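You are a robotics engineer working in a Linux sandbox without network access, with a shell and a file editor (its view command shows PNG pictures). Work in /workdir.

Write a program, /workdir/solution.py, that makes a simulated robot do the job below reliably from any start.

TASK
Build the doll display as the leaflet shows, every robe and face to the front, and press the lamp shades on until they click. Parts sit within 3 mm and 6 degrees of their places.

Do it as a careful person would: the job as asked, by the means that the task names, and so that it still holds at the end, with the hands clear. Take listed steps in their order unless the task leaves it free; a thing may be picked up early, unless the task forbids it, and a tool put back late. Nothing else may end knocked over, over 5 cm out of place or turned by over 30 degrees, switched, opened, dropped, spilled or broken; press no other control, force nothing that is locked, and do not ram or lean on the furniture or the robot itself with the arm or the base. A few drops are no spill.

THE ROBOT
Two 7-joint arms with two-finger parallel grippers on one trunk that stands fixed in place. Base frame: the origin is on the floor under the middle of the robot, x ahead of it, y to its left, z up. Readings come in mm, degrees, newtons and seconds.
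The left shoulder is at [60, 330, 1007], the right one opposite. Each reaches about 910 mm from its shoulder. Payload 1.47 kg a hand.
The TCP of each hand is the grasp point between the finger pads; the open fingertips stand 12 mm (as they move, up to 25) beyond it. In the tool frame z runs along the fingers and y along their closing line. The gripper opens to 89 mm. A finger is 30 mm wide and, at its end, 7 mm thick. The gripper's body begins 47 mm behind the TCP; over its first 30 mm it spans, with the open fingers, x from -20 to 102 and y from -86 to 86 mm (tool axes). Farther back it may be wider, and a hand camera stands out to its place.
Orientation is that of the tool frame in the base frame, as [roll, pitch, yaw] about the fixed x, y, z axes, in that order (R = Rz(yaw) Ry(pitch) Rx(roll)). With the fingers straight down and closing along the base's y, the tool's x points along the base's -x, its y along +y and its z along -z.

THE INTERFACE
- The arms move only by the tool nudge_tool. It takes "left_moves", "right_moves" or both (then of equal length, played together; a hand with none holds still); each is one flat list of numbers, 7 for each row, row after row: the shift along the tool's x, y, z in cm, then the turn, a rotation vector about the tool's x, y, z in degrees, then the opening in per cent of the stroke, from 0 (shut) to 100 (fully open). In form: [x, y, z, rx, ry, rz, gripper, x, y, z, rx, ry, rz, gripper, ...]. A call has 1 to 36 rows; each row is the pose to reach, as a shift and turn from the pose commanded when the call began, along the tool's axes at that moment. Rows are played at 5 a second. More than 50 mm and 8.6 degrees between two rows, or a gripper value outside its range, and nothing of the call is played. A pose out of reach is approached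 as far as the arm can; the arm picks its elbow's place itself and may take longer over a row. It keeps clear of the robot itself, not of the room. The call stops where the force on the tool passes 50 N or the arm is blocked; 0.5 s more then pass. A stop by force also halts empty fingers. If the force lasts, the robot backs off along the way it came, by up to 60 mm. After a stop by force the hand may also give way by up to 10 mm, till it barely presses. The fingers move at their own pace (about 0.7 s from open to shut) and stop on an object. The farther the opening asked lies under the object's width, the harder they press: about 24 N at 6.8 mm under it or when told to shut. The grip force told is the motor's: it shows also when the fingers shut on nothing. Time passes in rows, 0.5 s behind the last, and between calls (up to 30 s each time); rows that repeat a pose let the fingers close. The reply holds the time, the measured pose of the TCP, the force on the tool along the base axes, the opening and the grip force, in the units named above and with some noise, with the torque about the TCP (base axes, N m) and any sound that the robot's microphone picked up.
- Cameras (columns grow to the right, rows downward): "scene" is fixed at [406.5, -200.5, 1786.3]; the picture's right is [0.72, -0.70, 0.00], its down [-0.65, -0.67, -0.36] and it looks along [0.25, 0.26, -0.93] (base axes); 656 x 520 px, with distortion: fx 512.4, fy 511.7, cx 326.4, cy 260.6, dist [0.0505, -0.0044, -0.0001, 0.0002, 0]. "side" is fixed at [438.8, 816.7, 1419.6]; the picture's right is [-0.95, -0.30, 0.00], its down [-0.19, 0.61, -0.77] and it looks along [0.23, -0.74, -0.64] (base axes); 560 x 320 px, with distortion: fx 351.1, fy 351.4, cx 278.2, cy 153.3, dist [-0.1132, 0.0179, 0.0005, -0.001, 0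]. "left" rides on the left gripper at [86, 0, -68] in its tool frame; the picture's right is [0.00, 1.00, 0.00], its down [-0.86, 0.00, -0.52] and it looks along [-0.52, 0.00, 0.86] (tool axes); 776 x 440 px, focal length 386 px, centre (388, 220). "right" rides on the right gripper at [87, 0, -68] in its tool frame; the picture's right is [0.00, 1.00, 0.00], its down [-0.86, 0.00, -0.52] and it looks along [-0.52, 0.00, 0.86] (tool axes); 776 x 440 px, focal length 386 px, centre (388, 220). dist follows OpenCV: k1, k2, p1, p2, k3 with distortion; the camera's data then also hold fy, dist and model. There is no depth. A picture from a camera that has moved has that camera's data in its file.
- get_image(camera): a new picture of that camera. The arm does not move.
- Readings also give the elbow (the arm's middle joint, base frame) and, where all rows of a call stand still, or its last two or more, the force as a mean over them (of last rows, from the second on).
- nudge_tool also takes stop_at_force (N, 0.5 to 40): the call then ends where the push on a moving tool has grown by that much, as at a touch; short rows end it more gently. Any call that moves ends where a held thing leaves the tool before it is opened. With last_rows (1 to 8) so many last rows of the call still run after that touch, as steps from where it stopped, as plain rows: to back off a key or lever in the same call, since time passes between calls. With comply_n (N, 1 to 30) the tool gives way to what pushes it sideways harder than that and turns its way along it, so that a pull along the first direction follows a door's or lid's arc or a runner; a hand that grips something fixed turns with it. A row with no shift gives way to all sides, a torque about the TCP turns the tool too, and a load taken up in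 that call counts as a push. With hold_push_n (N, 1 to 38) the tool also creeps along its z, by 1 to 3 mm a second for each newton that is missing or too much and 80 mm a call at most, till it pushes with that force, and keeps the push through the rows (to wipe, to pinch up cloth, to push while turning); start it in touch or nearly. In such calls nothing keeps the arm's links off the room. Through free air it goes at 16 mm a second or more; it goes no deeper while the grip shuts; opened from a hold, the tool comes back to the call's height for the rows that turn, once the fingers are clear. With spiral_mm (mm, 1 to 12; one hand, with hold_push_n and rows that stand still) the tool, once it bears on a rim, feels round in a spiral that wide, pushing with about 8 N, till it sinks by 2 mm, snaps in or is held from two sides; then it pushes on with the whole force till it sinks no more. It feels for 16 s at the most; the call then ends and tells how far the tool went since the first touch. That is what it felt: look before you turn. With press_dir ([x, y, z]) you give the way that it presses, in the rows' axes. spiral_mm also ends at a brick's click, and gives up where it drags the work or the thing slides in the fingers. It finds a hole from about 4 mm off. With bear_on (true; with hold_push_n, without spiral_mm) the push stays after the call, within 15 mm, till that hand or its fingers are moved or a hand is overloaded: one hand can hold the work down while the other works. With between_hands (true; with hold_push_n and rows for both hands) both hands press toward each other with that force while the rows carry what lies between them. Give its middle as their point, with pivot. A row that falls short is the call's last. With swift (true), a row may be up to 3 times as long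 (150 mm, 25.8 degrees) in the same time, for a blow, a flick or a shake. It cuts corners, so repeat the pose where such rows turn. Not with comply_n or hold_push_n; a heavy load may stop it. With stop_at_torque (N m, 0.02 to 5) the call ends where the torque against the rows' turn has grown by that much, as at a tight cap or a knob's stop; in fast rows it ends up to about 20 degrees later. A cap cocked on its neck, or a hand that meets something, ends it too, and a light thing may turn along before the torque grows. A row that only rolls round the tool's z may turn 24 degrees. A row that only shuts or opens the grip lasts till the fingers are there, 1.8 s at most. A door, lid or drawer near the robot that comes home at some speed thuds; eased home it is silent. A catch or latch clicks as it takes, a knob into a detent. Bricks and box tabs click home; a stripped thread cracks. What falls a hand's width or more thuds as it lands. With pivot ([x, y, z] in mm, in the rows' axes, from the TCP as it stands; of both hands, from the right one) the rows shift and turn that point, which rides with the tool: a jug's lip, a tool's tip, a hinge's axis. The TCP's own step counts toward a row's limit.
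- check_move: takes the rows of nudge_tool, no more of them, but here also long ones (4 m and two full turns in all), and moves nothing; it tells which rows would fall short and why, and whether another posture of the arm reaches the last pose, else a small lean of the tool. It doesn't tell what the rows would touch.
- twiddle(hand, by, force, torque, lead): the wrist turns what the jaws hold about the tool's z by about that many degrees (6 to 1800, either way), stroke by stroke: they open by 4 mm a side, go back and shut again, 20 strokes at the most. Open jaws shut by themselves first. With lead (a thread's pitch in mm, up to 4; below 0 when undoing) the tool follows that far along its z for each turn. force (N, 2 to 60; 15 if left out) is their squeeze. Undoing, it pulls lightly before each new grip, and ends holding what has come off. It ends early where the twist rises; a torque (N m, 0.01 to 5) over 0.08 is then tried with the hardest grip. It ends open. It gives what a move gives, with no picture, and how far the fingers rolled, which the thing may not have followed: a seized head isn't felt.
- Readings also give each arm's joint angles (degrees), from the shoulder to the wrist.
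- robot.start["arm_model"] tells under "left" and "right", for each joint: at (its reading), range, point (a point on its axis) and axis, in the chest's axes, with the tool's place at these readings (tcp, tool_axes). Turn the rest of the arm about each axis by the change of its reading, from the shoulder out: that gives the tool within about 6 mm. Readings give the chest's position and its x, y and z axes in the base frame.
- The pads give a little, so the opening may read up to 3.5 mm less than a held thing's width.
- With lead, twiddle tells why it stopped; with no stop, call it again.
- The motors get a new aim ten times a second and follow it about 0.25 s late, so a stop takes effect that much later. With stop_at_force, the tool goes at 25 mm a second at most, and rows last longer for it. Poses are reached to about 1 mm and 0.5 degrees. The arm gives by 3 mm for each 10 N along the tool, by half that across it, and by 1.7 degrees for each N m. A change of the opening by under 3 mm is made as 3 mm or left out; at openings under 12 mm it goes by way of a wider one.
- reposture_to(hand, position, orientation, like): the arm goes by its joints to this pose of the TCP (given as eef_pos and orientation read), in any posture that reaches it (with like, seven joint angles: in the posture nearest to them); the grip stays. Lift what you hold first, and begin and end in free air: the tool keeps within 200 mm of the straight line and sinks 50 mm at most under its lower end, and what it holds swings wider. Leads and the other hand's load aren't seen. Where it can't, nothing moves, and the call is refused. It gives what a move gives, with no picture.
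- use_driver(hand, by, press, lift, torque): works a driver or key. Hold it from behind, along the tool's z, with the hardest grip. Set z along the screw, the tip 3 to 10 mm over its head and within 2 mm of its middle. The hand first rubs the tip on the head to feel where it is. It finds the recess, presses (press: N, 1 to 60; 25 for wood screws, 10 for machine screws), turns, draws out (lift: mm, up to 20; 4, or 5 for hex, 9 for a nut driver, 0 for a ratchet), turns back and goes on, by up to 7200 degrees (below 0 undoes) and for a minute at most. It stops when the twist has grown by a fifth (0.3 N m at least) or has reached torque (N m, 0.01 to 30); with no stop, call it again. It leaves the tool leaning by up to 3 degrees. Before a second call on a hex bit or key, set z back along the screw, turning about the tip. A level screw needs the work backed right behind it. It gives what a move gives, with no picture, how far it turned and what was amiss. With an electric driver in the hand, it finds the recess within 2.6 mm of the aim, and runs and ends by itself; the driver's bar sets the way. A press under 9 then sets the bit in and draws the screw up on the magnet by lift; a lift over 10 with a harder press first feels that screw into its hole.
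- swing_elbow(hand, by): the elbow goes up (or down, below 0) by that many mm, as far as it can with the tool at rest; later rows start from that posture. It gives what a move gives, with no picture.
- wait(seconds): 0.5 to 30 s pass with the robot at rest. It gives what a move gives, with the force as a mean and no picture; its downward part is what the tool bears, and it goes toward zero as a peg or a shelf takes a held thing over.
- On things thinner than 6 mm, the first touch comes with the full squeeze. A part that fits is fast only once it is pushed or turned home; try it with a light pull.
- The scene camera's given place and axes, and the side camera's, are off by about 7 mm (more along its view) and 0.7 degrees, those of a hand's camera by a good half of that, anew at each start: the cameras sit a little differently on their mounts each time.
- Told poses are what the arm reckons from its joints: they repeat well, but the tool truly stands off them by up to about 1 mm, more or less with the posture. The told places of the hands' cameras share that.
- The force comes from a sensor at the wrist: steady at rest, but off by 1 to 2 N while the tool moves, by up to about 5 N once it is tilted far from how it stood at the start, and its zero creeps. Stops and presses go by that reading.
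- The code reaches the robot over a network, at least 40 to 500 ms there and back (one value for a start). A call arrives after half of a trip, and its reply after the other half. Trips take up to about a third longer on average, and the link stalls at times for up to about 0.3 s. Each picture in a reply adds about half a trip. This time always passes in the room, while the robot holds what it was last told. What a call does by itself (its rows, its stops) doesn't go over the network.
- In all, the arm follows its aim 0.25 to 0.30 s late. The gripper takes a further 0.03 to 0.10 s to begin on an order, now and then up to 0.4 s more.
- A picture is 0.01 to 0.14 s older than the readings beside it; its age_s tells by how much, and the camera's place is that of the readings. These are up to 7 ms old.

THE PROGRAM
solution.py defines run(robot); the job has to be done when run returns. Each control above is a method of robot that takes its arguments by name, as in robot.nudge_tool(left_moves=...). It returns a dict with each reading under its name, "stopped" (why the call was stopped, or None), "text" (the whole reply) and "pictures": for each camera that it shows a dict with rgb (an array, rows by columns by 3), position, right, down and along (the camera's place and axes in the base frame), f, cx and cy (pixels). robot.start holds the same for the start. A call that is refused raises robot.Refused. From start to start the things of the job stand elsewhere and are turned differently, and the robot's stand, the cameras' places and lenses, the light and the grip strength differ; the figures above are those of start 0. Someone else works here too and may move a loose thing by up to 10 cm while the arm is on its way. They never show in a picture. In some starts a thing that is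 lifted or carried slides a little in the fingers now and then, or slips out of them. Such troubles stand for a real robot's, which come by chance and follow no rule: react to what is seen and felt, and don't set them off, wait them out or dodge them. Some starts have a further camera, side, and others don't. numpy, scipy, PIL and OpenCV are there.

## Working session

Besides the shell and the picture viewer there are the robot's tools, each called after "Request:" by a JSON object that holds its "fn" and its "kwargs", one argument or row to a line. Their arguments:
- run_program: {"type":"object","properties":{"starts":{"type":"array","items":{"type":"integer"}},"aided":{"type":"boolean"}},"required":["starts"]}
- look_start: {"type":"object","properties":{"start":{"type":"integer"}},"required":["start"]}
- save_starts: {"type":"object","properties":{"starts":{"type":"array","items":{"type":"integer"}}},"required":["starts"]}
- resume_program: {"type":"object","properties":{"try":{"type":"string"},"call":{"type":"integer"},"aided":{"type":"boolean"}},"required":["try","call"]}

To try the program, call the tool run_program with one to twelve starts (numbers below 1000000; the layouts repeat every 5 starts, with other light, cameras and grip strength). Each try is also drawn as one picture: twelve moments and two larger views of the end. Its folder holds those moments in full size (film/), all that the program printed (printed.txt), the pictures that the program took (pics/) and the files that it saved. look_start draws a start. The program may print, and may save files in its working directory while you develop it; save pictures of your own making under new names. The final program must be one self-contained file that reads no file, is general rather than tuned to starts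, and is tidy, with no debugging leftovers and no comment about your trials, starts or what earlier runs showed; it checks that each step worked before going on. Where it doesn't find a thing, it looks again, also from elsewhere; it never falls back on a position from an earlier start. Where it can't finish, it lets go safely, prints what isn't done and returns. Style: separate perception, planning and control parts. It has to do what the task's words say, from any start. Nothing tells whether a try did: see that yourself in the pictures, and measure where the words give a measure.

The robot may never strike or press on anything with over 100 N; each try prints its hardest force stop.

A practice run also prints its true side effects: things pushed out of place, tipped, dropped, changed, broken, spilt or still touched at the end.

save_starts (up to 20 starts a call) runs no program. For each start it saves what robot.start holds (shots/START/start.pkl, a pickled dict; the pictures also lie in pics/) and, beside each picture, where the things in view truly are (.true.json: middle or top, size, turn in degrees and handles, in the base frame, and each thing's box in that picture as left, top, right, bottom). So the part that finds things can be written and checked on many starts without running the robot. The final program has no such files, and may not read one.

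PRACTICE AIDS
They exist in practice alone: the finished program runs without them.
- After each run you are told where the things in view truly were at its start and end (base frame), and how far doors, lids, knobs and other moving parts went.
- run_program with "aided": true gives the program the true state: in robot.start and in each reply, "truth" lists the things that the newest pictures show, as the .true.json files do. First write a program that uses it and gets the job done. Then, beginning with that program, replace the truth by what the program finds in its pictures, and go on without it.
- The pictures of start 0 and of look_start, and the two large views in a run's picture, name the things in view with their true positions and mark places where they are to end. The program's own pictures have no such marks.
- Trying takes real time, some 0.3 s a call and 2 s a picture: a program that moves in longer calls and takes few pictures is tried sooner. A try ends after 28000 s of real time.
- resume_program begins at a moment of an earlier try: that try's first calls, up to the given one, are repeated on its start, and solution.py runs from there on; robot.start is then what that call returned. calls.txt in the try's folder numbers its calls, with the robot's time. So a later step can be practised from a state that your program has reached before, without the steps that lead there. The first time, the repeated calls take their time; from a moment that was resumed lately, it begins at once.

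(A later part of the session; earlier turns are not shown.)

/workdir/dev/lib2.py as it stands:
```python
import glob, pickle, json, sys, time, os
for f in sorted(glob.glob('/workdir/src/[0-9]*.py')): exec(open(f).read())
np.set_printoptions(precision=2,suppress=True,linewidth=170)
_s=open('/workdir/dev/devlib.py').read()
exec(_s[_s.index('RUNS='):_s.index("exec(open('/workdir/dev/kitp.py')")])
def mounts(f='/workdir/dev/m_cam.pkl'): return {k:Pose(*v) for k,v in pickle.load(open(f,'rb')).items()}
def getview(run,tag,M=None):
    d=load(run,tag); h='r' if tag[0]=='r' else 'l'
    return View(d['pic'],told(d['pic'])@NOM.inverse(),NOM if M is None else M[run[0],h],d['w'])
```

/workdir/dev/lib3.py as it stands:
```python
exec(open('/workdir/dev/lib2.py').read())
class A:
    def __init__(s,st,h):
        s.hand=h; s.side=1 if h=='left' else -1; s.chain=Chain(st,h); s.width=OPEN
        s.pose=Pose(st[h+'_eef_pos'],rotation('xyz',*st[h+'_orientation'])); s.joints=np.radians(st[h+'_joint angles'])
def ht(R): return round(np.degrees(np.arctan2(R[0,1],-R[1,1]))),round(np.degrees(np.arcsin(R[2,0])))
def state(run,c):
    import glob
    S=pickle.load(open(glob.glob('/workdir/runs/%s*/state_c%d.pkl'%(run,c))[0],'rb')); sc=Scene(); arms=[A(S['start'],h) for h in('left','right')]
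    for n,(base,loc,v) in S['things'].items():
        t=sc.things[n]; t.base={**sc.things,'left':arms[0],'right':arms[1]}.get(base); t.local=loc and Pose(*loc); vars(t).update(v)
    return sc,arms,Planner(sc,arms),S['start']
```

```bash
cd /workdir && cat src/6_control.py
```

```text
# ------------------------------------------------------------------------------------------------ control

class Trouble(Exception):
    """Something isn't as planned; the step begins anew after a fresh look."""


def told_camera(picture):
    return Pose(picture['position'], Rotation.from_matrix(np.c_[picture['right'], picture['down'], picture['along']]).as_matrix())


class Arm:
    """One arm with its gripper and its camera."""

    def __init__(self, robot, hand):
        self.robot, self.hand, self.side = robot, hand, 1 if hand == 'left' else -1
        self.chain, self.opening, self.jaws, self.snapped = Chain(robot.start, hand), OPEN, None, False
        self.note(robot.start)
        self.mount = self.pose.inverse() @ told_camera(robot.start['pictures'][hand])
        self.parking = Pose((450, 400 * self.side, 1080), leaning(0, 20))

    def note(self, reply, aim=None):
        """Takes in the readings. The joints move in steps, so the commanded pose is reckoned mainly from the last aim."""
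        self.pose = Pose(reply[f'{self.hand}_eef_pos'], rotation('xyz', *reply[f'{self.hand}_orientation']))
        self.width, self.force = reply[f'{self.hand}_width'], np.array(reply[f'{self.hand}_contact_force'])
        self.joints = np.radians(reply[f'{self.hand}_joint angles'])
        self.snapped |= 'snap' in reply['text']
        reached = aim and not reply['stopped'] and np.linalg.norm(aim.p - self.pose.p) < 2.5 and np.linalg.norm(aim.turn_to(self.pose)) < 1
        self.commanded = aim.toward(self.pose, 0.3) if reached else self.pose
        return reply

    @property
    def gripping(self):
        """Whether the fingers stand as far apart as their load is wide."""
        return abs(self.width - self.jaws.shut) < 4

    def rows(self, poses):
        steps = [self.commanded.inverse() @ pose for pose in poses]
        rows = [[*step.p / 10, *Pose().turn_to(step), 100 * self.opening / OPEN] for step in steps]
        return {f'{self.hand}_moves': np.ravel(rows).tolist()}

    def can_follow(self, poses):
        poses = poses[::-1][::1 + len(poses) // 30][::-1]
        return 'every row is in reach' in self.robot.check_move(**self.rows(poses))['text']

    def move(self, *goals, pace=30, rest=1, **options):
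        """Goes straight from goal to goal, by pace mm a row at most; returns the last reply."""
        poses = [self.commanded]
        for goal in goals:
            last = poses[-1]
            count = int(max(np.linalg.norm(goal.p - last.p) / pace, np.linalg.norm(last.turn_to(goal)) / 6)) + 1
            poses += [last.toward(goal, (k + 1) / count) for k in range(count)]
        poses = poses[1:] + poses[-1:] * rest
        for first in range(0, len(poses), 36):
            some = poses[first:first + 36]
            reply = self.note(self.robot.nudge_tool(**self.rows(some), **options), some[-1])
            if reply['stopped']:
                break
        return reply

    def set_fingers(self, opening):
        self.opening = opening
        self.move(rest=3)

    def swing_to(self, goal, q):
        """Goes to a pose by the joints, into a posture like q; tells whether it could."""
        try:
            orientation = Rotation.from_matrix(goal.R).as_euler('xyz', degrees=True)
            self.note(self.robot.reposture_to(hand=self.hand, position=goal.p.tolist(), orientation=orientation.tolist(),
                                              like=np.degrees(q).tolist()), goal)
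        except self.robot.Refused:
            return False
        return True

    def aimed(self, target, distance, heading, tilt):
        """The tool pose from which the camera looks at a point."""
        camera = Pose(R=leaning(heading, tilt)) @ self.mount
        return Pose(target - distance * camera.R[:, 2] - camera.p, leaning(heading, tilt))

    def look(self):
        return View(self.robot.get_image(camera=self.hand)['pictures'][self.hand], self.pose, self.mount, self.width)


class Builder:
    """Carries out the leaflet's steps and checks each of them."""
    # Where the left hand's camera looks to see its half of the table: x, y, distance, heading and tilt.
    STATIONS = [(590, 400, 400, 0, 31), (760, 380, 400, 10, 45), (620, 280, 390, -10, 52), (560, 150, 400, -15, 31),
                (720, 40, 360, -65, 35), (740, 100, 380, 5, 55)]
    # The same for a look at the display, with a point in the dais's frame.
    CLOSE_UPS = [((0, 70, 60), 260, -25, 60), ((0, -10, 60), 260, 0, 62), ((0, -70, 60), 260, 10, 60), ((50, 0, 120), 220, -10, 40)]
    # The left hand's headings and tilts for a close look from several sides, the most telling first.
    SIDES = [(0, 60), (-75, 55), (0, 25), (60, 55), (-110, 45), (-40, 40), (30, 50), (0, 45), (-40, 65)]
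    PROBES = np.r_[np.zeros((2, 3)), ring(1.2, 0, count=4)[:-1], ring(2.2, 0, count=6)[:-1]]

    def __init__(self, robot):
        self.arms, self.scene = [Arm(robot, hand) for hand in ('left', 'right')], Scene()
        self.planner, self.attempts, self.searches = Planner(self.scene, self.arms), Counter(), 0

    # -- moving about

    def glide(self, arm, goal):
        """Takes the tool over the things to a pose, or to as near above it as is clear; tells whether it found a way."""
        if np.linalg.norm(goal.p - arm.pose.p) < 3 and np.linalg.norm(arm.pose.turn_to(goal)) < 2:
            return True
        route = next(filter(arm.can_follow, self.planner.routes(arm, goal)), None)
        stopped = route and arm.move(*route)['stopped']
        if stopped:
            raise Trouble(stopped)
        return bool(route)

    def swing(self, arm, goal, posture):
        """Rises clear of everything and goes by the joints to above a pose, ready to come down in a posture."""
        chain, aloft = arm.chain, self.planner.aloft
        if arm.pose.p[2] < CRUISE - 10 and not any(self.glide(arm, aloft(arm, arm.pose, spare)) for spare in (15, 80, 160)):
            return
        goal = aloft(arm, goal)
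        posture = next((q for q in (chain.follow(posture, goal), chain.solve(goal)) if q is not None), chain.SEED)
        for share in (0.5, 0.3, 0.3):
            if arm.swing_to(goal, posture):
                break
            between = arm.joints + share * (posture - arm.joints)
            arm.swing_to(aloft(arm, chain.forward(between)[0]), between)

    def park(self, arm):
        if np.linalg.norm(arm.pose.p - arm.parking.p) > 20 or np.linalg.norm(arm.pose.turn_to(arm.parking)) > 10:
            self.swing(arm, arm.parking, None)
            if np.linalg.norm(arm.pose.p - arm.parking.p) > 20:
                self.glide(arm, arm.parking)

    def travel(self, arm, goal, posture=None, below=0):
        """Like glide, from anywhere, with the other arm out of the way.

        It arrives in an agile posture, or one like the given, in which the forearm has room to go so much below the goal.
        """
        self.park(self.arms[1 - self.arms.index(arm)])
        chain, terrain = arm.chain, Terrain(self.scene.bodies())
        arrival, wanted = chain.follow(arm.joints, goal), chain.follow(posture, goal)
        if wanted is None:
            wanted = chain.solve(goal)
        suits = arrival is not None
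        if suits and wanted is not None and np.abs(arrival - wanted).max() > 0.05:
            alike = np.abs(arrival - wanted).max() < 0.25 or (posture is None and chain.agility(arrival) > 0.5 * chain.agility(wanted))
            suits = alike and terrain.admits(goal(chain.bulk(arrival)) - below * UP)
        if not (suits and self.glide(arm, goal)):
            self.swing(arm, goal, wanted)
            if not self.glide(arm, goal):
                raise Trouble('the hand found no way')

    # -- looking round

    def visit(self, arm, stations):
        """Pictures from those of the tool poses that the hand can get to."""
        arm.opening, views = OPEN, []
        for station in stations:
            with suppress(Trouble):
                self.travel(arm, station, arm.chain.solve(station))
                arm.move()
                views.append(arm.look())
        return views

    def tour(self, arm):
        """Pictures of a hand's half of the table; each new search takes them from somewhere else."""
        shift, turn = (((0, 0), 0), ((30, 50), 25), ((-20, -50), -20))[self.searches % 3]
        return self.visit(arm, [arm.aimed(np.r_[(np.add(place, shift)) * (1, arm.side), TABLE], distance, (heading + turn) * arm.side, tilt)
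                                for *place, distance, heading, tilt in self.STATIONS])

    def circle(self, point):
        """Close pictures of the spot under a point from several sides, by the free hand that gets to most of them."""
        def stations(arm):
            poses = [arm.aimed(np.r_[point[:2], TABLE + 25], 250, heading * arm.side, tilt) for heading, tilt in self.SIDES]
            return [pose for pose in poses if arm.chain.solve(pose) is not None][:4]

        arms = [arm for arm in self.arms if not self.scene.held_by(arm)]
        arm = max(arms, key=lambda arm: len(stations(arm)) + arm.side * point[1] / 500)
        return self.visit(arm, stations(arm))

    def calibrate(self, arm):
        """Finds out how the camera sits on the hand; returns the pictures taken for it."""
        views = self.tour(arm)
        hand_view, dais = fingers_view(views), self.scene.dais
        arm.mount = hand_view.camera
        if self.scene.find(dais, [view.remounted(arm.mount) for view in views]):
            near = self.scene.best_views(dais.shape, dais.pose, [view.remounted(arm.mount) for view in views], 6)
            arm.mount = MountFit(hand_view, dais.shape, dais.pose, near).mount
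        return [view.remounted(arm.mount) for view in views]

    def inspect(self):
        """Looks the display over. What bears something and has no front can't have shifted by itself."""
        arm, dais = self.arms[0], self.scene.dais
        views = self.visit(arm, [arm.aimed(dais.pose(point), *way) for point, *way in self.CLOSE_UPS])
        for thing in [dais] + [part for part in self.scene.parts if part.kind.symmetry == 1 or len(self.scene.stack(part)) == 1]:
            if not self.scene.confirm(thing, views) and not self.scene.find(thing, views):
                thing.seated = False

    # -- handling

    def sight(self, thing, views, **slack):
        if not self.scene.track(thing, views, **slack):
            self.scene.respin(thing, views)
            if not self.scene.track(thing, views, **slack):
                thing.miss()
                raise Trouble(f"the {thing.name} isn't where it was")
        thing.missed = None

    def check_hold(self, arm, thing):
        if not arm.gripping:
            thing.miss()
            raise Trouble("it isn't in the fingers")

    def plan(self, thing, back=False):
        if back:
            return Transfer(thing.base, None, thing.base.jaws, thing.pose, thing.local.inverse(), *thing.origin)
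        transfer = self.planner.transfer(thing)
        if transfer is None:
            raise Trouble('no grip suits it')
        return transfer

    def hover(self, thing):
        """Brings a hand over a thing, ready to take it, and looks at it from there; returns the transfer."""
        transfer = self.plan(thing)
        for _ in range(3):
            arm, before = transfer.arm, thing.pose
            goal = before @ transfer.grip
            arm.jaws, arm.opening, below = transfer.jaws, transfer.jaws.open, thing.top + 35 - goal.p[2]
            self.travel(arm, goal.shifted(below * UP), transfer.posture, below)
            views = [arm.look()]
            self.scene.respin(thing, views)
            self.sight(thing, views)
            if np.linalg.norm(thing.pose.p - before.p) < 4 and np.linalg.norm(before.turn_to(thing.pose)) < 8:
                return transfer
            transfer = self.plan(thing)
        raise Trouble("it can't be made out")

    def grip(self, thing, transfer):
        """Brings the open fingers down round a thing, centres them on it and shuts them."""
        arm, goal = transfer.arm, transfer.taking(thing.pose)
        arm.move(goal.shifted((thing.top + 28 - goal.p[2]) * UP))
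        arm.move(goal, pace=5, stop_at_force=3)
        if arm.pose.p[2] > goal.p[2] + 2.5:
            raise Trouble('the fingers met something')
        self.sight(thing, [arm.look()], reach=1.5, rise=0.3)
        arm.move(transfer.taking(thing.pose), rest=3)
        arm.snapped, unloaded = False, arm.force[2]
        arm.set_fingers(0)
        self.check_hold(arm, thing)
        return unloaded

    def pick(self, thing, transfer):
        """Grips a thing, rights it so that it doesn't bind in its seat, and lifts it. The weight tells if the seat comes along."""
        arm, unloaded = transfer.arm, self.grip(thing, transfer)
        base, pose = thing.base, thing.pose
        righted = arm.commanded.turned((pose.tilt < 10) * np.degrees(np.cross(pose.R[:, 2], UP)), pose(thing.kind.entry / 2 * UP))
        thing.origin = base, thing.local
        thing.put(pose, arm)
        reply = arm.move(righted, righted.shifted((thing.kind.entry + 8) * UP), pace=4, rest=3, stop_at_force=15)
        self.check_hold(arm, thing)
        if base and (reply['stopped'] or unloaded - arm.force[2] > sum(part.kind.weight for part in self.scene.stack(thing)) + 0.7):
            arm.move(righted, pace=2, stop_at_force=5)
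            arm.set_fingers(arm.jaws.open)
            thing.put(pose, base)
            raise Trouble("it didn't come free")
        thing.clicked = False

    def sight_held(self, arm, thing):
        view = arm.look()
        self.check_hold(arm, thing)
        if not self.scene.track_held(thing, view):
            self.scene.respin(thing, [view])
            if not self.scene.track_held(thing, view):
                raise Trouble("it can't be made out in the fingers")
        view.riders += self.scene.load(thing, thing.pose)
        return view

    def aim(self, arm, thing, back):
        """Brings a held thing over its place, and looks at both on the way in; returns the transfer."""
        transfer, views = self.plan(thing, back), []
        for _ in range(5):
            below = thing.kind.entry - transfer.sink + 6
            goal = (transfer.target @ transfer.grip).shifted(below * UP)
            self.travel(arm, goal if views else goal.shifted(40 * np.cross(goal.R[:, 1], UP)), below=below)
            if views:
                arm.move(goal, pace=5, stop_at_force=3)
            views.append(self.sight_held(arm, thing))
            if transfer.base and self.scene.in_sight(transfer.base, views):
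                self.sight(transfer.base, views)
            transfer = self.plan(thing, back)
            way = goal.inverse() @ (transfer.target @ transfer.grip).shifted((thing.kind.entry - transfer.sink + 6) * UP)
            distance = np.linalg.norm(way.p) + np.linalg.norm(Pose().turn_to(way))
            if distance > 40:
                views = []
            elif distance < 6 and len(views) > 1:
                return transfer
        raise Trouble("it can't be lined up with its place")

    def place(self, thing, back=False):
        """Carries a held thing to its place, or back, and sets it down. Where it meets a rim, it tries again close by."""
        arm = thing.base
        self.sight_held(arm, thing)
        for offset in self.PROBES:
            transfer = self.aim(arm, thing, back)
            if self.insert(arm, thing, (transfer.target @ transfer.grip).shifted(offset), transfer.sink):
                break
        else:
            raise Trouble("it didn't go in")
        self.check_hold(arm, thing)
        thing.put(Pose.upright(thing.home.p, thing.pose.yaw) if transfer.sink > 1 else thing.pose, transfer.base)
        self.release(arm, thing)

    def insert(self, arm, thing, goal, sink):
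        """Lowers the tool till the held thing bears or may sink; tells whether it has entered its seat, and rises again if not."""
        entry = thing.kind.entry - sink
        arm.move(Pose((*goal.p[:2], arm.commanded.p[2]), goal.R), goal.shifted((entry + 4) * UP), pace=3)
        arm.move(goal.shifted(-12 * UP) if sink < 1 else goal, pace=1.2, stop_at_force=6)
        if arm.pose.p[2] < goal.p[2] + entry - min(4, entry / 2):
            return True
        arm.move(arm.pose.shifted(8 * UP), pace=4)
        return False

    def click(self, arm, shade):
        """Pushes a gripped shade down, harder and harder till it snaps. Under load the tool yields forward, so it aims a little back."""
        start = arm.commanded
        way = start.R.T @ (0.12 * np.cross(start.R[:, 1], UP) - UP)
        for force in (16, 20, 24, 28):
            if not arm.snapped:
                arm.move(rest=10, hold_push_n=force, press_dir=unit(way).tolist())
        shade.clicked |= arm.snapped
        arm.move(start.shifted(-1.5 * arm.snapped * UP), pace=3)

    def release(self, arm, thing):
        if thing.kind is SHADE and thing.entered:
            self.click(arm, thing)
        self.withdraw(arm, thing)

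    def withdraw(self, arm, thing):
        """Opens the fingers, rises and looks how a thing stands."""
        arm.set_fingers(arm.jaws.open)
        arm.move(Pose((*arm.commanded.p[:2], thing.top + 35), arm.commanded.R), pace=10)
        self.check_stand(thing, [arm.look()])

    def check_stand(self, thing, views):
        """Measures whether a thing leans. A leaf's foot is bound to its slot, and its neighbours may have been brushed."""
        if thing.kind is not LEAF or thing.base is None:
            return self.sight(thing, views, lean=3)
        self.sight(thing, views, reach=0.5, rise=0.05)
        for other in self.scene.parts:
            if other.kind is LEAF and other.entered and 0 < np.linalg.norm(other.pose.p - thing.pose.p) < 100:
                self.scene.track(other, views, reach=0.2, rise=0.05)

    def touch_up(self, thing):
        """With the shut fingers, pushes the top of a tipped leaf back over its foot, or presses a part that sticks lightly home."""
        upper = max(self.scene.stack(thing), key=lambda part: part.top)
        crest, aimed = upper.shape.height * UP, upper.home(upper.shape.height * UP)
        arm, posture, touch = self.planner.touch(aimed)
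        arm.jaws, arm.opening = upper.kind.jaws, upper.kind.jaws.open
        self.travel(arm, touch.shifted(30 * UP), posture, 30)
        self.check_stand(thing, [arm.look()])
        if thing.done and thing.pose.tilt < UPRIGHT / 2:
            return
        arm.set_fingers(0)
        if thing.kind is LEAF and thing.seated:
            overhang = (thing.pose(crest) - thing.home(crest)) * (1, 1, 0)
            end = touch.shifted(thing.home(crest) - aimed + 8 * unit(overhang) - 4 * UP)
            start = end.shifted(overhang + 4 * unit(overhang))
            arm.move(start.shifted(30 * UP), start, pace=5, stop_at_force=4)
            arm.move(end, pace=0.8, rest=3, stop_at_force=4)
        else:
            touch = touch.shifted(upper.pose(crest) - aimed)
            arm.move(touch.shifted(25 * UP), touch.shifted(-(thing.kind.entry + 6) * UP), pace=1.5, stop_at_force=4)
        arm.move(arm.commanded.shifted(30 * UP), pace=5)
        thing.put(Pose.upright(thing.home.p, thing.pose.yaw), thing.base)
        self.withdraw(arm, thing)

    def put_back(self, thing):
        """Returns a held thing to where it was taken from; by feel alone if it can't be done by sight."""
        with suppress(Trouble):
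            self.place(thing, back=True)
        if thing.held:
            arm, transfer = thing.base, self.plan(thing, back=True)
            goal = transfer.target @ transfer.grip
            self.travel(arm, goal.shifted(30 * UP))
            arm.move(goal.shifted(-15 * UP), pace=1.5, stop_at_force=5)
            thing.put(thing.pose, transfer.base)
            self.withdraw(arm, thing)

    # -- the job

    def next_part(self):
        """The first part that isn't done. One that is in its seat and just doesn't get any better is passed over."""
        return next((thing for thing in self.scene.parts if not thing.done and not (thing.entered and self.attempts[thing] >= 9)), None)

    def advance(self, thing):
        """Does what a part needs next."""
        for other in self.scene.parts:
            if other.held and other is not thing:
                self.put_back(other)
        if not thing.known:
            raise Trouble("it wasn't seen")
        if thing.held:
            return self.place(thing) if self.attempts[thing] % 3 else self.put_back(thing)
        if thing.entered and thing.kind is not SHADE and (not thing.seated or thing.pose.tilt > UPRIGHT):
            return self.touch_up(thing)
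        transfer = self.hover(thing)
        if thing.done:
            return
        if thing.entered and thing.kind is SHADE:
            self.grip(thing, transfer)
            return self.release(transfer.arm, thing)
        self.pick(thing, transfer)
        self.place(thing)

    def recover(self, thing):
        """Takes the hands clear and looks at everything anew. Unless the thing slipped, it is to be handled otherwise."""
        for arm in self.arms:
            held = self.scene.held_by(arm)
            if held and not arm.gripping:
                held.miss()
            if not self.scene.held_by(arm):
                arm.set_fingers(min(OPEN, arm.width + 8) if arm.opening == 0 else arm.opening)
                arm.move(arm.commanded.shifted(np.clip(TABLE + 130 - arm.pose.p[2], 0, 60) * UP), pace=5, stop_at_force=8)
        if thing.known:
            self.planner.shun()
        self.survey([view for arm in self.arms if not self.scene.held_by(arm) for view in self.tour(arm)])
        self.searches += 1

    def survey(self, views):
        """Brings the scene up to date, with close looks at where things were missed and at those that lie about."""
        missed = {thing: thing.missed for thing in self.scene.parts if thing.missed is not None}
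        views = views + [view for point in missed.values() for view in self.circle(point)]
        self.scene.update(views)
        for thing in self.scene.parts:
            if thing.known and thing.base is None and not thing.seated and np.linalg.norm(thing.middle - missed.get(thing, 0)) > 60:
                self.scene.find(thing, views + self.circle(thing.middle))

    def begin(self):
        self.survey([view for arm in self.arms for view in self.calibrate(arm)])

    def assemble(self):
        """Works through the leaflet; tells whether it got to the end."""
        while thing := self.next_part():
            if self.attempts[thing] >= 14:
                return False
            self.attempts[thing] += 1
            try:
                self.advance(thing)
            except Trouble as trouble:
                print(f'{thing.name}: {trouble}')
                self.recover(thing)
        return True

    def build(self):
        self.begin()
        for _ in range(3):
            if not self.assemble():
                break
            self.inspect()
            if not self.next_part():
                break
        for thing in self.scene.parts:
            if thing.held:
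                with suppress(Trouble):
                    self.put_back(thing)
            if not thing.done:
                print(f'Not done: {thing.name}')
        for arm in self.arms:
            with suppress(Trouble):
                self.park(arm)


def run(robot):
    Builder(robot).build()
```

```bash
cd /workdir && cat dev/u7.py && cat dev/mk.sh && cat dev/ed.py
```

```text
# synthetic layouts through the control code, with a kinematic stand-in for the robot
exec(open('/workdir/dev/lib3.py').read())
import re
D={}
for run in ['042_start%d'%k for k in range(77,82)]:
    c=[int(re.search(r' c(\d+)\]',l).group(1)) for l in open('/workdir/runs/%s/log.txt'%run) if '===== step 1' in l][0]
    sc,arms,pl,st=state(run,c)
    for n,t in sc.things.items():
        if t.base is None: D.setdefault(n,[]).append((*t.pose.p[:2],wrap(t.pose.yaw,360/max(min(t.kind.symmetry,4),2 if t.kind.holes else 1))))
class Fake:
    start=st; Refused=RuntimeError
LOG=[]
def chase(arm,poses):
    q=arm.joints
    for p in poses:
        q2=arm.chain.follow(q,p)
        if q2 is None: return None
        q=q2
    return q
def move(arm,*goals,**k):
    if goals:
        q=chase(arm,goals)
        if q is None: LOG.append('SHORT'); q=arm.joints
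        arm.joints=q; arm.pose=arm.commanded=goals[-1]
        if k.get('stop_at_force')==6 and k.get('pace')==1.2 and not SINK[0]: arm.pose=arm.commanded=goals[-1].shifted(12*UP)
    arm.width=max(arm.opening,arm.jaws.shut) if arm.jaws else arm.opening; arm.snapped|='hold_push_n' in k
    return dict(stopped=None)
def swing_to(arm,goal,q):
    q=arm.chain.follow(q,goal) if arm.chain.follow(q,goal) is not None else arm.chain.solve(goal)
    if q is None: return False
    if B.scene.held_by(arm): LOG.append('swing')
    arm.joints=q; arm.pose=arm.commanded=goal; return True
SINK=[0]; _i=Builder.insert
def insert(s,arm,thing,goal,sink): SINK[0]=sink>=1; return _i(s,arm,thing,goal,sink)
Builder.insert=insert
Arm.move=move; Arm.swing_to=swing_to; Arm.can_follow=lambda a,poses:chase(a,poses) is not None
class V: riders=[]
Arm.look=lambda a:V(); Scene.in_sight=lambda *a:False; Scene.respin=lambda *a:None; Scene.track_held=lambda *a:True
def track(s,t,v,*a,**k): t.seen_at(t.pose); return True
Scene.track=track
import os
TR=os.environ.get('TR')
def tr_(cls,name,f):
    old=getattr(cls,name)
    def new(*a,**k):
        r=old(*a,**k)
        if TR and TR in CUR[0]: print('    ',name,*f(r,*a,**k))
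        return r
    setattr(cls,name,new)
CUR=['']; np.set_printoptions(precision=0,suppress=True,linewidth=200)
def st_(arm,p): return int(arm.chain.stretch(p.p,p.R))
tr_(Planner,'transfer',lambda r,s,t:(t.held,r.arm.hand,ht((t.pose@r.grip).R),ht((r.target@r.grip).R),getattr(r.base,'name',None),r.target.p,'str',st_(r.arm,t.pose@r.grip),st_(r.arm,r.target@r.grip),np.degrees(r.posture)) if r else ())
tr_(Builder,'glide',lambda r,s,a,g:(r,a.hand,a.pose.p,'->',g.p,ht(g.R),np.degrees(a.joints),'' if r else [(max(st_(a,p) for p in rt),int(max(p.p[2] for p in rt)),next((i for i in range(len(rt)) if chase(a,rt[:i+1]) is None),None),len(rt)) for rt in s.planner.routes(a,g)]))
tr_(Arm,'swing_to',lambda r,a,g,q:(r,g.p,np.degrees(a.joints)))
seed=int(sys.argv[1]); W=float(sys.argv[3])
for k in range(seed,seed+int(sys.argv[2])):
    rng=np.random.default_rng(k); B=Builder(Fake); sc=B.scene; mirror=len(sys.argv)>4
    for n,v in D.items():
        v=np.array(v); t=sc.things[n]; m,s=v.mean(0),v.std(0,ddof=1)*W
        for j in range(500):
            x,y,a=m+s*(1+j/200)*rng.uniform(-1.8,1.8,3)
            if mirror: y,a=-y,-a
            P=Pose.upright((x,y,TABLE),a); t.local=None; pts=P(np.r_[t.shape.points,t.shape.spots[0]]); pts[:,2]=TABLE+8
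            if pts[:,0].min()>500 and pts[:,0].max()<FAR+5 and all(o.shape.distance(o.pose.inverse()(pts)).min()>22 for o in sc.things.values() if o.known and o.base is None): break
        t.put(P,None); t.seated=True
    out=[]; t0=time.time(); lay={n:np.r_[t.pose.p[:2],t.pose.yaw].astype(int) for n,t in sc.things.items() if t.base is None}
    for t in sc.parts:
        LOG.clear(); n=0; CUR[0]=t.name
        while not t.done and n<4:
            n+=1; B.attempts[t]+=1
            try: B.advance(t)
            except Trouble as e:
                LOG.append(str(e)); B.planner.shun()
        if n>1 or LOG: out.append('%s%s x%d %s%s'%(t.name,lay.get(t.name,lay.get(getattr(t.holder,'name',0))),n,sorted(set(LOG)),'' if t.done else ' FAILED'))
        if not t.done: t.put(t.home,t.support); t.seated=t.clicked=True
    print(k,'dais',lay['dais'],out,'%ds'%(time.time()-t0),flush=True)
#!/bin/bash
# mk.sh [extra python lines] -> dev build ; mk.sh final -> clean build
cd /workdir; python3 - "$@" <<'P'
import sys,glob
s='\n\n\n'.join(open(f).read().strip('\n') for f in sorted(glob.glob('src/[0-9]*.py')))+'\n'
if sys.argv[1:]!=['final']: s+=open('dev/dbg.py').read()+'\n'.join(sys.argv[1:])+'\n'
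compile(s,'solution.py','exec'); open('solution.py','w').write(s); print(len(s.split('\n')),'lines')
P
def sub(f,a,b):
    import glob
    f=glob.glob(f'/workdir/src/{f}*')[0] if isinstance(f,int) else f
    s=open(f).read(); assert s.count(a)==1,(f,a,s.count(a)); open(f,'w').write(s.replace(a,b))
def span(f,a,b,new):
    import glob
    f=glob.glob(f'/workdir/src/{f}*')[0] if isinstance(f,int) else f
    s=open(f).read(); assert s.count(a)==1,(f,a,s.count(a)); i=s.index(a); j=s.index(b,i) if b else len(s); open(f,'w').write(s[:i]+new+s[j:])
```

```bash
cd /workdir && cat src/0_head.py && cat src/2_kit.py
```

```text
"""Builds the doll display of the leaflet with two arms and their hand cameras.

Lengths are in mm and angles in degrees. A thing's frame has its origin under its middle, x to its back,
y to the left as seen from the front, and z up.
"""
from collections import Counter, defaultdict
from contextlib import suppress
from dataclasses import dataclass
from functools import cached_property, lru_cache
from itertools import product

import cv2
import numpy as np
from scipy.linalg import eigvalsh
from scipy.ndimage import gaussian_filter1d, maximum_filter, maximum_filter1d
from scipy.spatial import ConvexHull
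from scipy.spatial.transform import Rotation

# ------------------------------------------------------------------------------------------------ geometry

UP = np.array([0., 0., 1.])


def unit(v):
    v = np.asarray(v, float)
    return v / np.maximum(np.linalg.norm(v, axis=-1, keepdims=True), 1e-9)


def wrap(angle, period=360.):
    return (angle + period / 2) % period - period / 2


def rotation(axes, *angles):
    """Rotation matrices for angles (numbers or arrays) about the named axes, as scipy names them."""
    return Rotation.from_euler(axes, np.stack(np.broadcast_arrays(*angles), axis=-1), degrees=True).as_matrix()


class Pose:
    """A place and a rotation. a @ b chains two poses; a(points) maps points."""

    def __init__(self, p=(0, 0, 0), R=None):
        self.p = np.array(p, float)
        self.R = np.eye(3) if R is None else np.array(R, float)

    @staticmethod
    def upright(p, yaw=0.):
        return Pose(p, rotation('xyz', 0, 0, yaw))

    def __matmul__(self, other):
        return Pose(self(other.p), self.R @ other.R)

    def __call__(self, points):
        return np.asarray(points, float) @ self.R.T + self.p

    def inverse(self):
        return Pose(-self.R.T @ self.p, self.R.T)

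    def shifted(self, by):
        return Pose(self.p + by, self.R)

    def turned(self, rotvec, about):
        """This pose after a turn (a rotation vector in the outer axes) about a point."""
        turn = Rotation.from_rotvec(np.array(rotvec, float), degrees=True).as_matrix()
        return Pose(about + turn @ (self.p - about), turn @ self.R)

    def turn_to(self, other):
        return Rotation.from_matrix(other.R @ self.R.T).as_rotvec(degrees=True)

    def toward(self, other, share):
        return self.turned(share * self.turn_to(other), self.p).shifted(share * (other.p - self.p))

    @property
    def yaw(self):
        return np.degrees(np.arctan2(self.R[1, 0] - self.R[0, 1], self.R[0, 0] + self.R[1, 1]))

    @property
    def tilt(self):
        return np.degrees(np.arccos(np.clip(self.R[2, 2], -1, 1)))


# ------------------------------------------------------------------------------------------------ the kit

TABLE = 740.
OPEN = 88.8     # the fingers' widest opening
SPINS = 40      # steps in which a turn about a thing's axis is planned
UPRIGHT = 1.3   # the greatest lean that counts as none


def peg(radius, z, at, tone=unit([0, 1, 0.3])):
    return lathe([(radius, z), (radius, z + 8), (radius - 0.9, z + 11)], 'wood', tone, at, 16)


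def dais_shape():
    size = (-80, 80), (-150, 150), (1, 19.6)
    solids = [box(*size, 'black', None), box((-76, -12), (-95, 95), (19, 20.1), 'red', None)]
    solids += [peg(3.85, 19.7, (-46, y)) for y in (-60, 0, 60)] + [peg(4.9, 20, (26, y), LIGHT) for y in (-75, 75)]
    marks = lacquered(*size, DARK) + [frame((-76, -12), (-95, 95), 20.1, RED)]
    marks += [frame((64.9, 71.1), (y - 43.2, y + 43.2), 19.6, DARK) for y in (-90, 0, 90)]
    marks += [frame((-59.45, -32.55), (y - 13.45, y + 13.45), 19.6, ANY) for y in (-122, 122)]
    return Shape(solids, marks)


def step_shape():
    size = (-27.8, 27.8), (-134.8, 134.8), (0.5, 39.8)
    return Shape([box(*size, 'red', None)] + [peg(3.7, 39.8, (0, y)) for y in (-42, 42)],
                 lacquered(*size, RED) + [Mark(ring(4.5, 39.8, (0, y), 16), UP, DARK) for y in (-110, 110)])


def bore(radius):
    """The mouth of the hole in a thing's underside."""
    return Mark(ring(radius, 0, count=20)[::-1], -UP, DARK)


def body_shape(paint, radius, height, top, collar, sash):
    """A dome with holes. collar gives the latitude and the spread of the robe's V-shaped edges, sash where its apron ends."""
    waist, rise = height / 4, 0.75 * height
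    profile = [(0.92 * radius, 0), (0.97 * radius, 0.04 * height), (0.992 * radius, 0.12 * height)]
    profile += arc(radius, waist, 1.025 * rise, 0, int(np.degrees(np.arccos(4.2 / radius))))
    marks = [motif(radius, waist, rise, [(0, low), (wide, 70), (wide - 4.5, 77)], side * unit([0, 1, 1]))
             for (low, wide), side in zip(collar, (1, -1, 1))]
    hem, belt = np.degrees([10.6 / radius, 8.55 / radius])
    marks += [motif(radius, waist, rise, [(0, -18), (hem, -18), (belt, sash), (0, sash)], unit([0, 0.5, 1])), bore(4.15)]

    def white(points):
        longitude = np.degrees(np.abs(np.arctan2(points[:, 1], -points[:, 0])))
        latitude = np.degrees(np.arcsin(np.clip((points[:, 2] - waist) / rise, -1, 1)))
        low, wide = collar[0]
        return (longitude < wide * np.minimum(1, (latitude - low) / (70 - low))) | ((longitude < belt) & (latitude > -18) & (latitude < sash))

    return Shape([lathe(profile, paint)], marks + [Mark(ring(4.15, top, count=20), UP, DARK)], white)


def head_shape(headgear, marks):
    hairline = [(0, -70), (45, -58), (70, -32), (75.6, -10), (72.1, 6), (62, 24), (40, 40.8), (20, 47), (0, 49.5)]

    def white(points):
        radius = np.hypot(points[:, 0], points[:, 1])
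        longitude, latitude = np.degrees([np.arctan2(points[:, 1], -points[:, 0]), np.arctan2(points[:, 2] - 27, radius)])
        return (np.hypot(longitude / 74, (latitude + 11) / 59.5) < 1) & (radius > 4.5)

    return Shape([lathe(arc(12.6, 27, 12.6), 'black'), lathe([(2.6, 0), (4, 3), (4, 16)], 'wood', count=16), *headgear],
                 [motif(12.6, 27, 12.6, hairline, LIGHT), *marks], white)


def bare_head_shape():
    return head_shape([lathe(arc(4.7, 42, 4.7), 'black', DARK, count=16)], [Mark(ring(4.25, 44.5, count=20), UP, LIGHT)])


def hatted_head_shape():
    return head_shape([lathe([(8, 38), (4.06, 47)], 'black', DARK, count=20), box((5.4, 7), (-3.15, 3.15), (41, 62.4), 'black', DARK)],
                      [Mark(ring(4.06, 47, count=24), UP, LIGHT), frame((5.4, 7), (-3.15, 3.15), 62.4, LIGHT)])


def crowned_head_shape():
    star = ring(1, 49.9, count=24)
    star[:, :2] *= np.resize([11.75, 10.25, 8.8, 10.25], 25)[:, None]
    return head_shape([lathe([(5, 39), (11.4, 49.9)], 'gold', None, count=6)], [Mark(star, UP, unit([1, 0.8, 0]))])


def stem_shape():
    return Shape([lathe([(2.8, 0), (4.2, 3), (4.2, 13)], 'wood', count=16),
                  lathe([(11.85, 13), (11.85, 15.9), (5.5, 19)], 'black', DARK),
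                  lathe([(5.5, 19), (5.5, 55)], 'black', count=24),
                  lathe([(5.5, 55), (9.87, 61.4), (9.87, 62.9)], 'black'),
                  lathe([(3.1, 62.9), (3.1, 69), (2.1, 72.8)], 'gold', None, count=16)], [Mark(ring(2.1, 72.8, count=16), UP, LIGHT)])


def shade_shape():
    profile = [(9.6, 0), (14, 4), (15.8, 8), (17.1, 12), (17.4, 16.5), (17.45, 21), (16.3, 25), (13.6, 29.5), (12.6, 33)]
    stripe = [Mark(ring(17.42, z), ring(1, 0), side * unit([0.3, 1, 0.8]), 0.35) for z, side in ((16.4, -1), (19.6, 1))]
    return Shape([lathe(profile, 'white'), lathe([(11.45, 33), (11.45, 35.2)], 'black')], stripe + [bore(3.3)])


def leaf_shape():
    panel = [(-39.2, 3.2), (39.2, 3.2), (39.2, 150.6), (-39.2, 150.6), (-39.2, 3.2)]
    marks = [Mark([(2.94 * side, y, z) for y, z in panel[::side]], [side, 0, 0], unit([1, 0.6, -0.6]), 0.03) for side in (-1, 1)]
    return Shape([box((-2.6, 2.6), (-42.5, 42.5), (0, 154.5), 'gold')], marks + [frame((-2.4, 2.4), (-42.1, 42.1), 155, ANY)])


def tree_shape(paint, tone):
    """A pot and a crown, on which the blossoms or fruits lie in a golden spiral."""
    turns = rotation('ZY', 107 - 137.5 * np.arange(20), np.degrees(np.arccos(0.91 - 0.0435 * np.arange(20))))
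    marks = [Mark(turn[:, 2] * [19.9, 19.9, 22.1] + 46 * UP + ring(2.2, 0, count=10) @ turn.T, turn[:, 2], unit(tone))
             for turn in turns]
    return Shape([box((-13, 13), (-13, 13), (0, 21.3), 'wood'), lathe([(2.5, 21.3), (2.5, 34)], 'black', count=12),
                  lathe([(2.5, 31), (16.7, 38.2)] + arc(18.45, 46.2, 22.45, 0), paint)], marks, roughness=0.8)


@dataclass(frozen=True)
class Jaws:
    """The fingers' opening when they are shut on a thing, and when they come to it or leave it."""
    shut: float
    open: float


@dataclass(frozen=True, eq=False)
class Kind:
    """What is known of a sort of thing."""
    shape: Shape
    symmetry: int = 1          # so many turns about its axis serve alike
    jaws: Jaws = None          # for its usual grips
    bites: tuple = ()          # best first: height, offset toward the hand, pad's corner (1: the camera's), distance from its edges
    flanks: tuple = ()         # the same for when it has fallen over
    sides: tuple = (1, 0, 0)   # every nth of the hand's spins suits its sides, from which on, and what any other costs
    tilt: float = 45           # the hand's lean that shows it best
    entry: float = 0           # how far it slides into or onto its seat
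    weight: float = 0.4        # newtons, at the most
    keyed: bool = False        # whether its seat takes it only when turned right
    play: float = 0            # how far it may tip forward or back where it stands
    repose: float = 88         # its lean when it lies on the table
    holes: tuple = ()          # of a holder: where things stand in it


def body_kind(paint, large):
    if large:
        shape, bites = body_shape(paint, 25.9, 47, 46.35, [(35.9, 49.5), (47.6, 31.5), (53, 22.6)], 7.4), ((11.75, 0, -1, 6.7),)
        return Kind(shape, 1, Jaws(50.5, 61), bites, bites, entry=11)
    shape, bites = body_shape(paint, 21.9, 40, 39, [(29.8, 57), (43.1, 36.5), (49.8, 26.2)], 4.2), ((10, 0, -1, 5.5),)
    return Kind(shape, 1, Jaws(43, 53), bites, bites, entry=11)


def head_kind(shape):
    return Kind(shape, 1, Jaws(24.5, 35), ((27, 0, -1, 6),), ((27, 0, -1, 6), (27, 0, -1, 4), (27, 0, 0, 4)), (5, 0, 4), entry=15, repose=70)


def tree_kind(paint, tone):
    return Kind(tree_shape(paint, tone), 4, Jaws(37.2, 51), ((46, 0, -1, 12),), ((46, 0, -1, 8), (46, 0, 0, 7)), tilt=40, entry=6, keyed=True)


def holder_kind(x, y, height, mouth, holes):
    """A wooden block. Its holes come in the order in which it is packed."""
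    mouths = [Mark(mouth + (*hole.p[:2], height), UP, DARK) for hole in holes]
    return Kind(Shape([box((-x, x), (-y, y), (0, height), 'wood')], [frame((-x, x), (-y, y), height, unit([1, 0.3, -0.3]))] + mouths), holes=holes)


BARE_HEAD = head_kind(bare_head_shape())
STEP = Kind(step_shape(), 2, Jaws(56, 67), ((24, 0, -1, 12), (24, 22, -1, 12), (33, 0, -1, 6)), ((24, 0, 0, 8),),
            (20, 10, np.inf), entry=11, weight=3, keyed=True)
STEM = Kind(stem_shape(), SPINS, Jaws(12, 33), ((40, 0, 1, 5),), ((36, 0, 0, 5), (36, 0, 0, 3.5)), tilt=28, entry=13)
SHADE = Kind(shade_shape(), SPINS, Jaws(34.4, 44), ((18.5, 0, -1, 10),), ((18.5, 0, -1, 7), (18.5, 0, 0, 6)), entry=9.5)
LEAF = Kind(leaf_shape(), 2, Jaws(85.5, OPEN), ((143, 0, -1, 7), (143, 2, -1, 5), (146, 2, -1, 5)),
            ((143, 0, -1, 1.7), (143, 0, 1, 1.2), (135, 0, 0, 1.2), (105, 0, 1, 1.2), (70, 0, 0, 1.2), (20, 0, 0, 1.2)),
            (20, 0, np.inf), 40, 14, keyed=True, play=4, repose=90)

# The things that parts stand on or in; they stay where they are.
FIXTURES = {
    'dais': Kind(dais_shape()),
    'rack': holder_kind(52.5, 74.7, 22, frame((-43.8, 43.8), (-3.5, 3.5), 0, DARK).points,
                        [Pose((0, y, 6), rotation('xyz', 0, lean, 90)) for y, lean in ((-44.7, -3), (45, 3), (0, 3))]),
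    'head block': holder_kind(45, 75, 24, ring(4.5, 0, count=20),
                              [Pose((x, y, 8.4)) for x, y in ((-26, -28), (-26, 28), (26, 56), (26, 0), (26, -56))]),
    'stem block': holder_kind(25, 55, 22, ring(4.6, 0, count=20), [Pose((0, -28, 9)), Pose((0, 28, 9))]),
}

# The leaflet's steps in their order: the part, its kind, its holder, what it goes on, and where.
LEAFLET = [
    ('step', STEP, None, 'dais', (26, 0, 20)),
    ('blue body', body_kind('blue', True), None, 'step', (0, 42, 40)),
    ('purple body', body_kind('purple', True), None, 'step', (0, -42, 40)),
    ('hatted head', head_kind(hatted_head_shape()), 'head block', 'blue body', (0, 0, 31)),
    ('crowned head', head_kind(crowned_head_shape()), 'head block', 'purple body', (0, 0, 31)),
    ('right stem', STEM, 'stem block', 'step', (0, -110, 27)),
    ('left stem', STEM, 'stem block', 'step', (0, 110, 27)),
    ('left shade', SHADE, None, 'left stem', (0, 0, 63)),
    ('right shade', SHADE, None, 'right stem', (0, 0, 63)),
    ('right leaf', LEAF, 'rack', 'dais', (68, -90, 6)),
    ('left leaf', LEAF, 'rack', 'dais', (68, 90, 6)),
    ('middle leaf', LEAF, 'rack', 'dais', (68, 0, 6)),
    ('pink body', body_kind('pink', False), None, 'dais', (-46, 60, 20)),
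    ('yellow body', body_kind('yellow', False), None, 'dais', (-46, 0, 20)),
    ('green body', body_kind('green', False), None, 'dais', (-46, -60, 20)),
    ('left bare head', BARE_HEAD, 'head block', 'pink body', (0, 0, 24)),
    ('middle bare head', BARE_HEAD, 'head block', 'yellow body', (0, 0, 24)),
    ('right bare head', BARE_HEAD, 'head block', 'green body', (0, 0, 24)),
    ('green tree', tree_kind('green', (1, 0, -0.3)), None, 'dais', (-46, 122, 14)),
    ('pink tree', tree_kind('pink', (0, 1, 0.7)), None, 'dais', (-46, -122, 14)),
]


# ------------------------------------------------------------------------------------------------ the hand

def fingertip(width):
    """How far beyond the TCP the fingers end at an opening."""
    return np.sqrt(55 ** 2 - (width / 2 - 8.93) ** 2) - 29.76


def slab(half, y, root, end, round_off):
    """A layer of a finger, with rounded corners at its end."""
    corner = [(half - round_off * (1 - np.cos(a)), end - round_off * (1 - np.sin(a))) for a in np.radians([0, 30, 60, 90])]
    return Solid([(side * x, face, z) for x, z in corner + [(half, root)] for side in (-1, 1) for face in y], 'black', DARK)


@lru_cache(200)
def fingers_shape(width):
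    """Both fingers in the tool frame: pad, plate, bar and knuckle."""
    tip, solids = fingertip(width), []
    for side in (-1, 1):
        def layer(inner, outer):
            return side * (width / 2 + inner), side * (width / 2 + outer)
        solids += [slab(14.7, layer(0, 1.8), tip - 40, tip - 0.9, 2.8), slab(15.85, layer(1.8, 6.9), tip - 38, tip, 3.2),
                   slab(7.7, layer(6.9, 13.9), tip - 40, tip - 8.5, 4), box((-19, 19), layer(2, 24), (tip - 56, tip - 35), 'black', None)]
    return Shape(solids)


@lru_cache(200)
def hand_cloud(width, whole=True):
    """Points all over the whole hand, or only its fingers, in the tool frame."""
    def tapered(*levels):
        return Solid([(i * x, j * y, z) for x, y, z in levels for i in (-1, 1) for j in (-1, 1)])
    fingers = fingers_shape(width).solids
    bulk = [tapered((20, width / 2 + 25, fingertip(width) - 45), (22, width / 2 + 44, -62), (22, width / 2 + 44, -76)),
            tapered((23, 54, -45), (40, 46, -150)), box((-56, -30), (-18, 18), (-119, -79)),
            box((20, 109), (-17, 17), (-100, -63)), lathe([(44, -150), (44, -280)], count=12)] if whole else []
    ends = [(x, side * (width / 2 + y), fingertip(width)) for x in range(-12, 13, 2) for side in (-1, 1) for y in (1.8, 6.9)]
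    return np.concatenate([ends] + [solid.points for solid in fingers + bulk] + [solid.surface(6)[0] for solid in fingers]
                          + [solid.surface(14)[0] for solid in bulk]).astype(np.float32)


def leaning(heading, tilt):
    """The hand's rotation with its fingers tilted from straight down toward a heading, the camera on the upper side."""
    return rotation('ZY', heading, -np.asarray(tilt)) @ np.diag([1., -1, -1])
```

```bash
cd /workdir && grep -n "class Terrain" -A62 src/*.py | cut -d- -f3- | cut -c1-170; cat dev/lib3.py
```

```text
src/3_fit.py:357:class Terrain:
    """How high the things stand, as maps that leave more and more room round them."""
    CELL, CORNER, SIZE = 1.5, np.array([330, -720]), np.array([440, 980])
    MARGINS = (0, 1, 2, 4, 8)  # cells

    def __init__(self, bodies):
        heights = np.full(self.SIZE, TABLE, np.float32)
        for shape, pose in bodies:
            for solid in shape.solids:
                patch = tuple(slice(along.min() - 1, along.max() + 2) for along in self.cells(pose(solid.points)))
                x, y = np.mgrid[patch] * self.CELL + self.CORNER[:, None, None]
                enter, leave = solid.crossing(pose.inverse()(np.dstack([x, y, 0 * x])), pose.R[2], 0.75)
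                heights[patch] = np.maximum(heights[patch], np.where(enter < leave, leave - 0.75, 0))
        self.maps = [cv2.dilate(heights, cv2.getStructuringElement(cv2.MORPH_ELLIPSE, (2 * m + 1,) * 2)) for m in self.MARGINS]

    def cells(self, points):
        cells = np.clip(np.rint((points[..., :2] - self.CORNER) / self.CELL).astype(np.int32), 1, self.SIZE - 2)
        return cells[..., 0], cells[..., 1]

    def height(self, points):
        return self.maps[0][self.cells(points)]

    def room(self, clouds):
        """How many of the margins each cloud of points keeps. Its lowest points may come close to what is under them."""
        cells, z = self.cells(clouds), clouds[..., 2]
        allowance = 0.3 + 0.4 * (z - z.min(-1, keepdims=True))
        return sum(np.all(z - np.minimum(allowance, 0.3 + margin * self.CELL) > heights[cells], axis=-1)
                   for margin, heights in zip(self.MARGINS, self.maps))

    def lift(self, clouds):
        """How far each cloud of points has to rise to be well clear."""
        return np.max(self.maps[-1][self.cells(clouds)] + 12 - clouds[..., 2], axis=-1)

    def admits(self, cloud):
        return self.lift(cloud) < 6


def nearness(places, point):
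    """From 1 at a point down to 0 far from it; 1 everywhere without a point."""
    return 1 if point is None else 1 / (1 + np.sum((places[:, :2] - point[:2]) ** 2, axis=1) / 100 ** 2)


def seeds(shape, views, images, ground, lying, missed, random):
    """Tries that put a spot of the shape where the views agree on its paint, more of them near where it was missed.

    A try is x and y of the middle, heading, lean and spin.
    """
    points, _, paints = shape.spots
    cells = np.mgrid[488:FAR:4, -556:660:4].reshape(2, -1).T
    places = np.c_[cells, ground.height(cells) + (10 if lying else shape.centre[2])]
    found = np.array([view.paint_at(image, places) for view, image in zip(views, images)])
    tries = []
    for paint in np.unique(paints):
        votes = nearness(cells, missed) * (np.sum(found == paint, axis=0) / (np.sum(found != UNSEEN, axis=0) + 0.5)) ** 3 + 1e-12
        count = int(300 + 2000 * np.mean(paints == paint))
        angles = random.uniform(0, 360, (count, 3)) * [1, 0.5 * lying, lying]
        spots = np.einsum('nij,nj->ni', rotation('ZYZ', *angles.T), random.choice(points[paints == paint], count) - shape.centre)
        tries.append(np.c_[random.choice(cells, count, p=votes / votes.sum()) - 0.7 * spots[:, :2], angles])
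    return np.concatenate(tries)


def leaders(order, places, axes, radius, count):
    """The best few tries of each of several groups that differ in place or axis; no place has more than five of the groups."""
exec(open('/workdir/dev/lib2.py').read())
class A:
    def __init__(s,st,h):
        s.hand=h; s.side=1 if h=='left' else -1; s.chain=Chain(st,h); s.width=OPEN
        s.pose=Pose(st[h+'_eef_pos'],rotation('xyz',*st[h+'_orientation'])); s.joints=np.radians(st[h+'_joint angles'])
def ht(R): return round(np.degrees(np.arctan2(R[0,1],-R[1,1]))),round(np.degrees(np.arcsin(R[2,0])))
def state(run,c):
    import glob
    S=pickle.load(open(glob.glob('/workdir/runs/%s*/state_c%d.pkl'%(run,c))[0],'rb')); sc=Scene(); arms=[A(S['start'],h) for h in('left','right')]
    for n,(base,loc,v) in S['things'].items():
        t=sc.things[n]; t.base={**sc.things,'left':arms[0],'right':arms[1]}.get(base); t.local=loc and Pose(*loc); vars(t).update(v)
    return sc,arms,Planner(sc,arms),S['start']
```

```bash
cd /workdir && export OMP_NUM_THREADS=1; (for s in 53 57 60; do python3 dev/u7.py $s 1 1.1; done > /tmp/a.txt 2>&1 &  for s in 68 72 76; do python3 dev/u7.py $s 1 1.1; done > /tmp/b.txt 2>&1; wait); cat /tmp/a.txt /tmp/b.txt | sed 's/np.int64//g' | cut -c1-600
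```

```text
53 dais [711  65  -1] ["right stem[611 342  -2] x2 ['the hand found no way']"] 15s
57 dais [732  59   4] ["yellow body[ 576 -150  -35] x2 ['the hand found no way']"] 14s
60 dais [721  46  -5] ["purple body[ 542 -230  -29] x2 ['the hand found no way']"] 15s
68 dais [726  69   2] ["purple body[ 582 -243   -5] x1 ['swing']", "pink tree[553 477   6] x2 ['swing', 'the hand found no way']"] 15s
72 dais [737  46  -3] ["yellow body[ 564 -129  -29] x2 ['the hand found no way']"] 15s
76 dais [736  73   2] ["step[545  25  -5] x1 ['swing']", "yellow body[ 571 -160  -35] x2 ['the hand found no way']"] 16s
```

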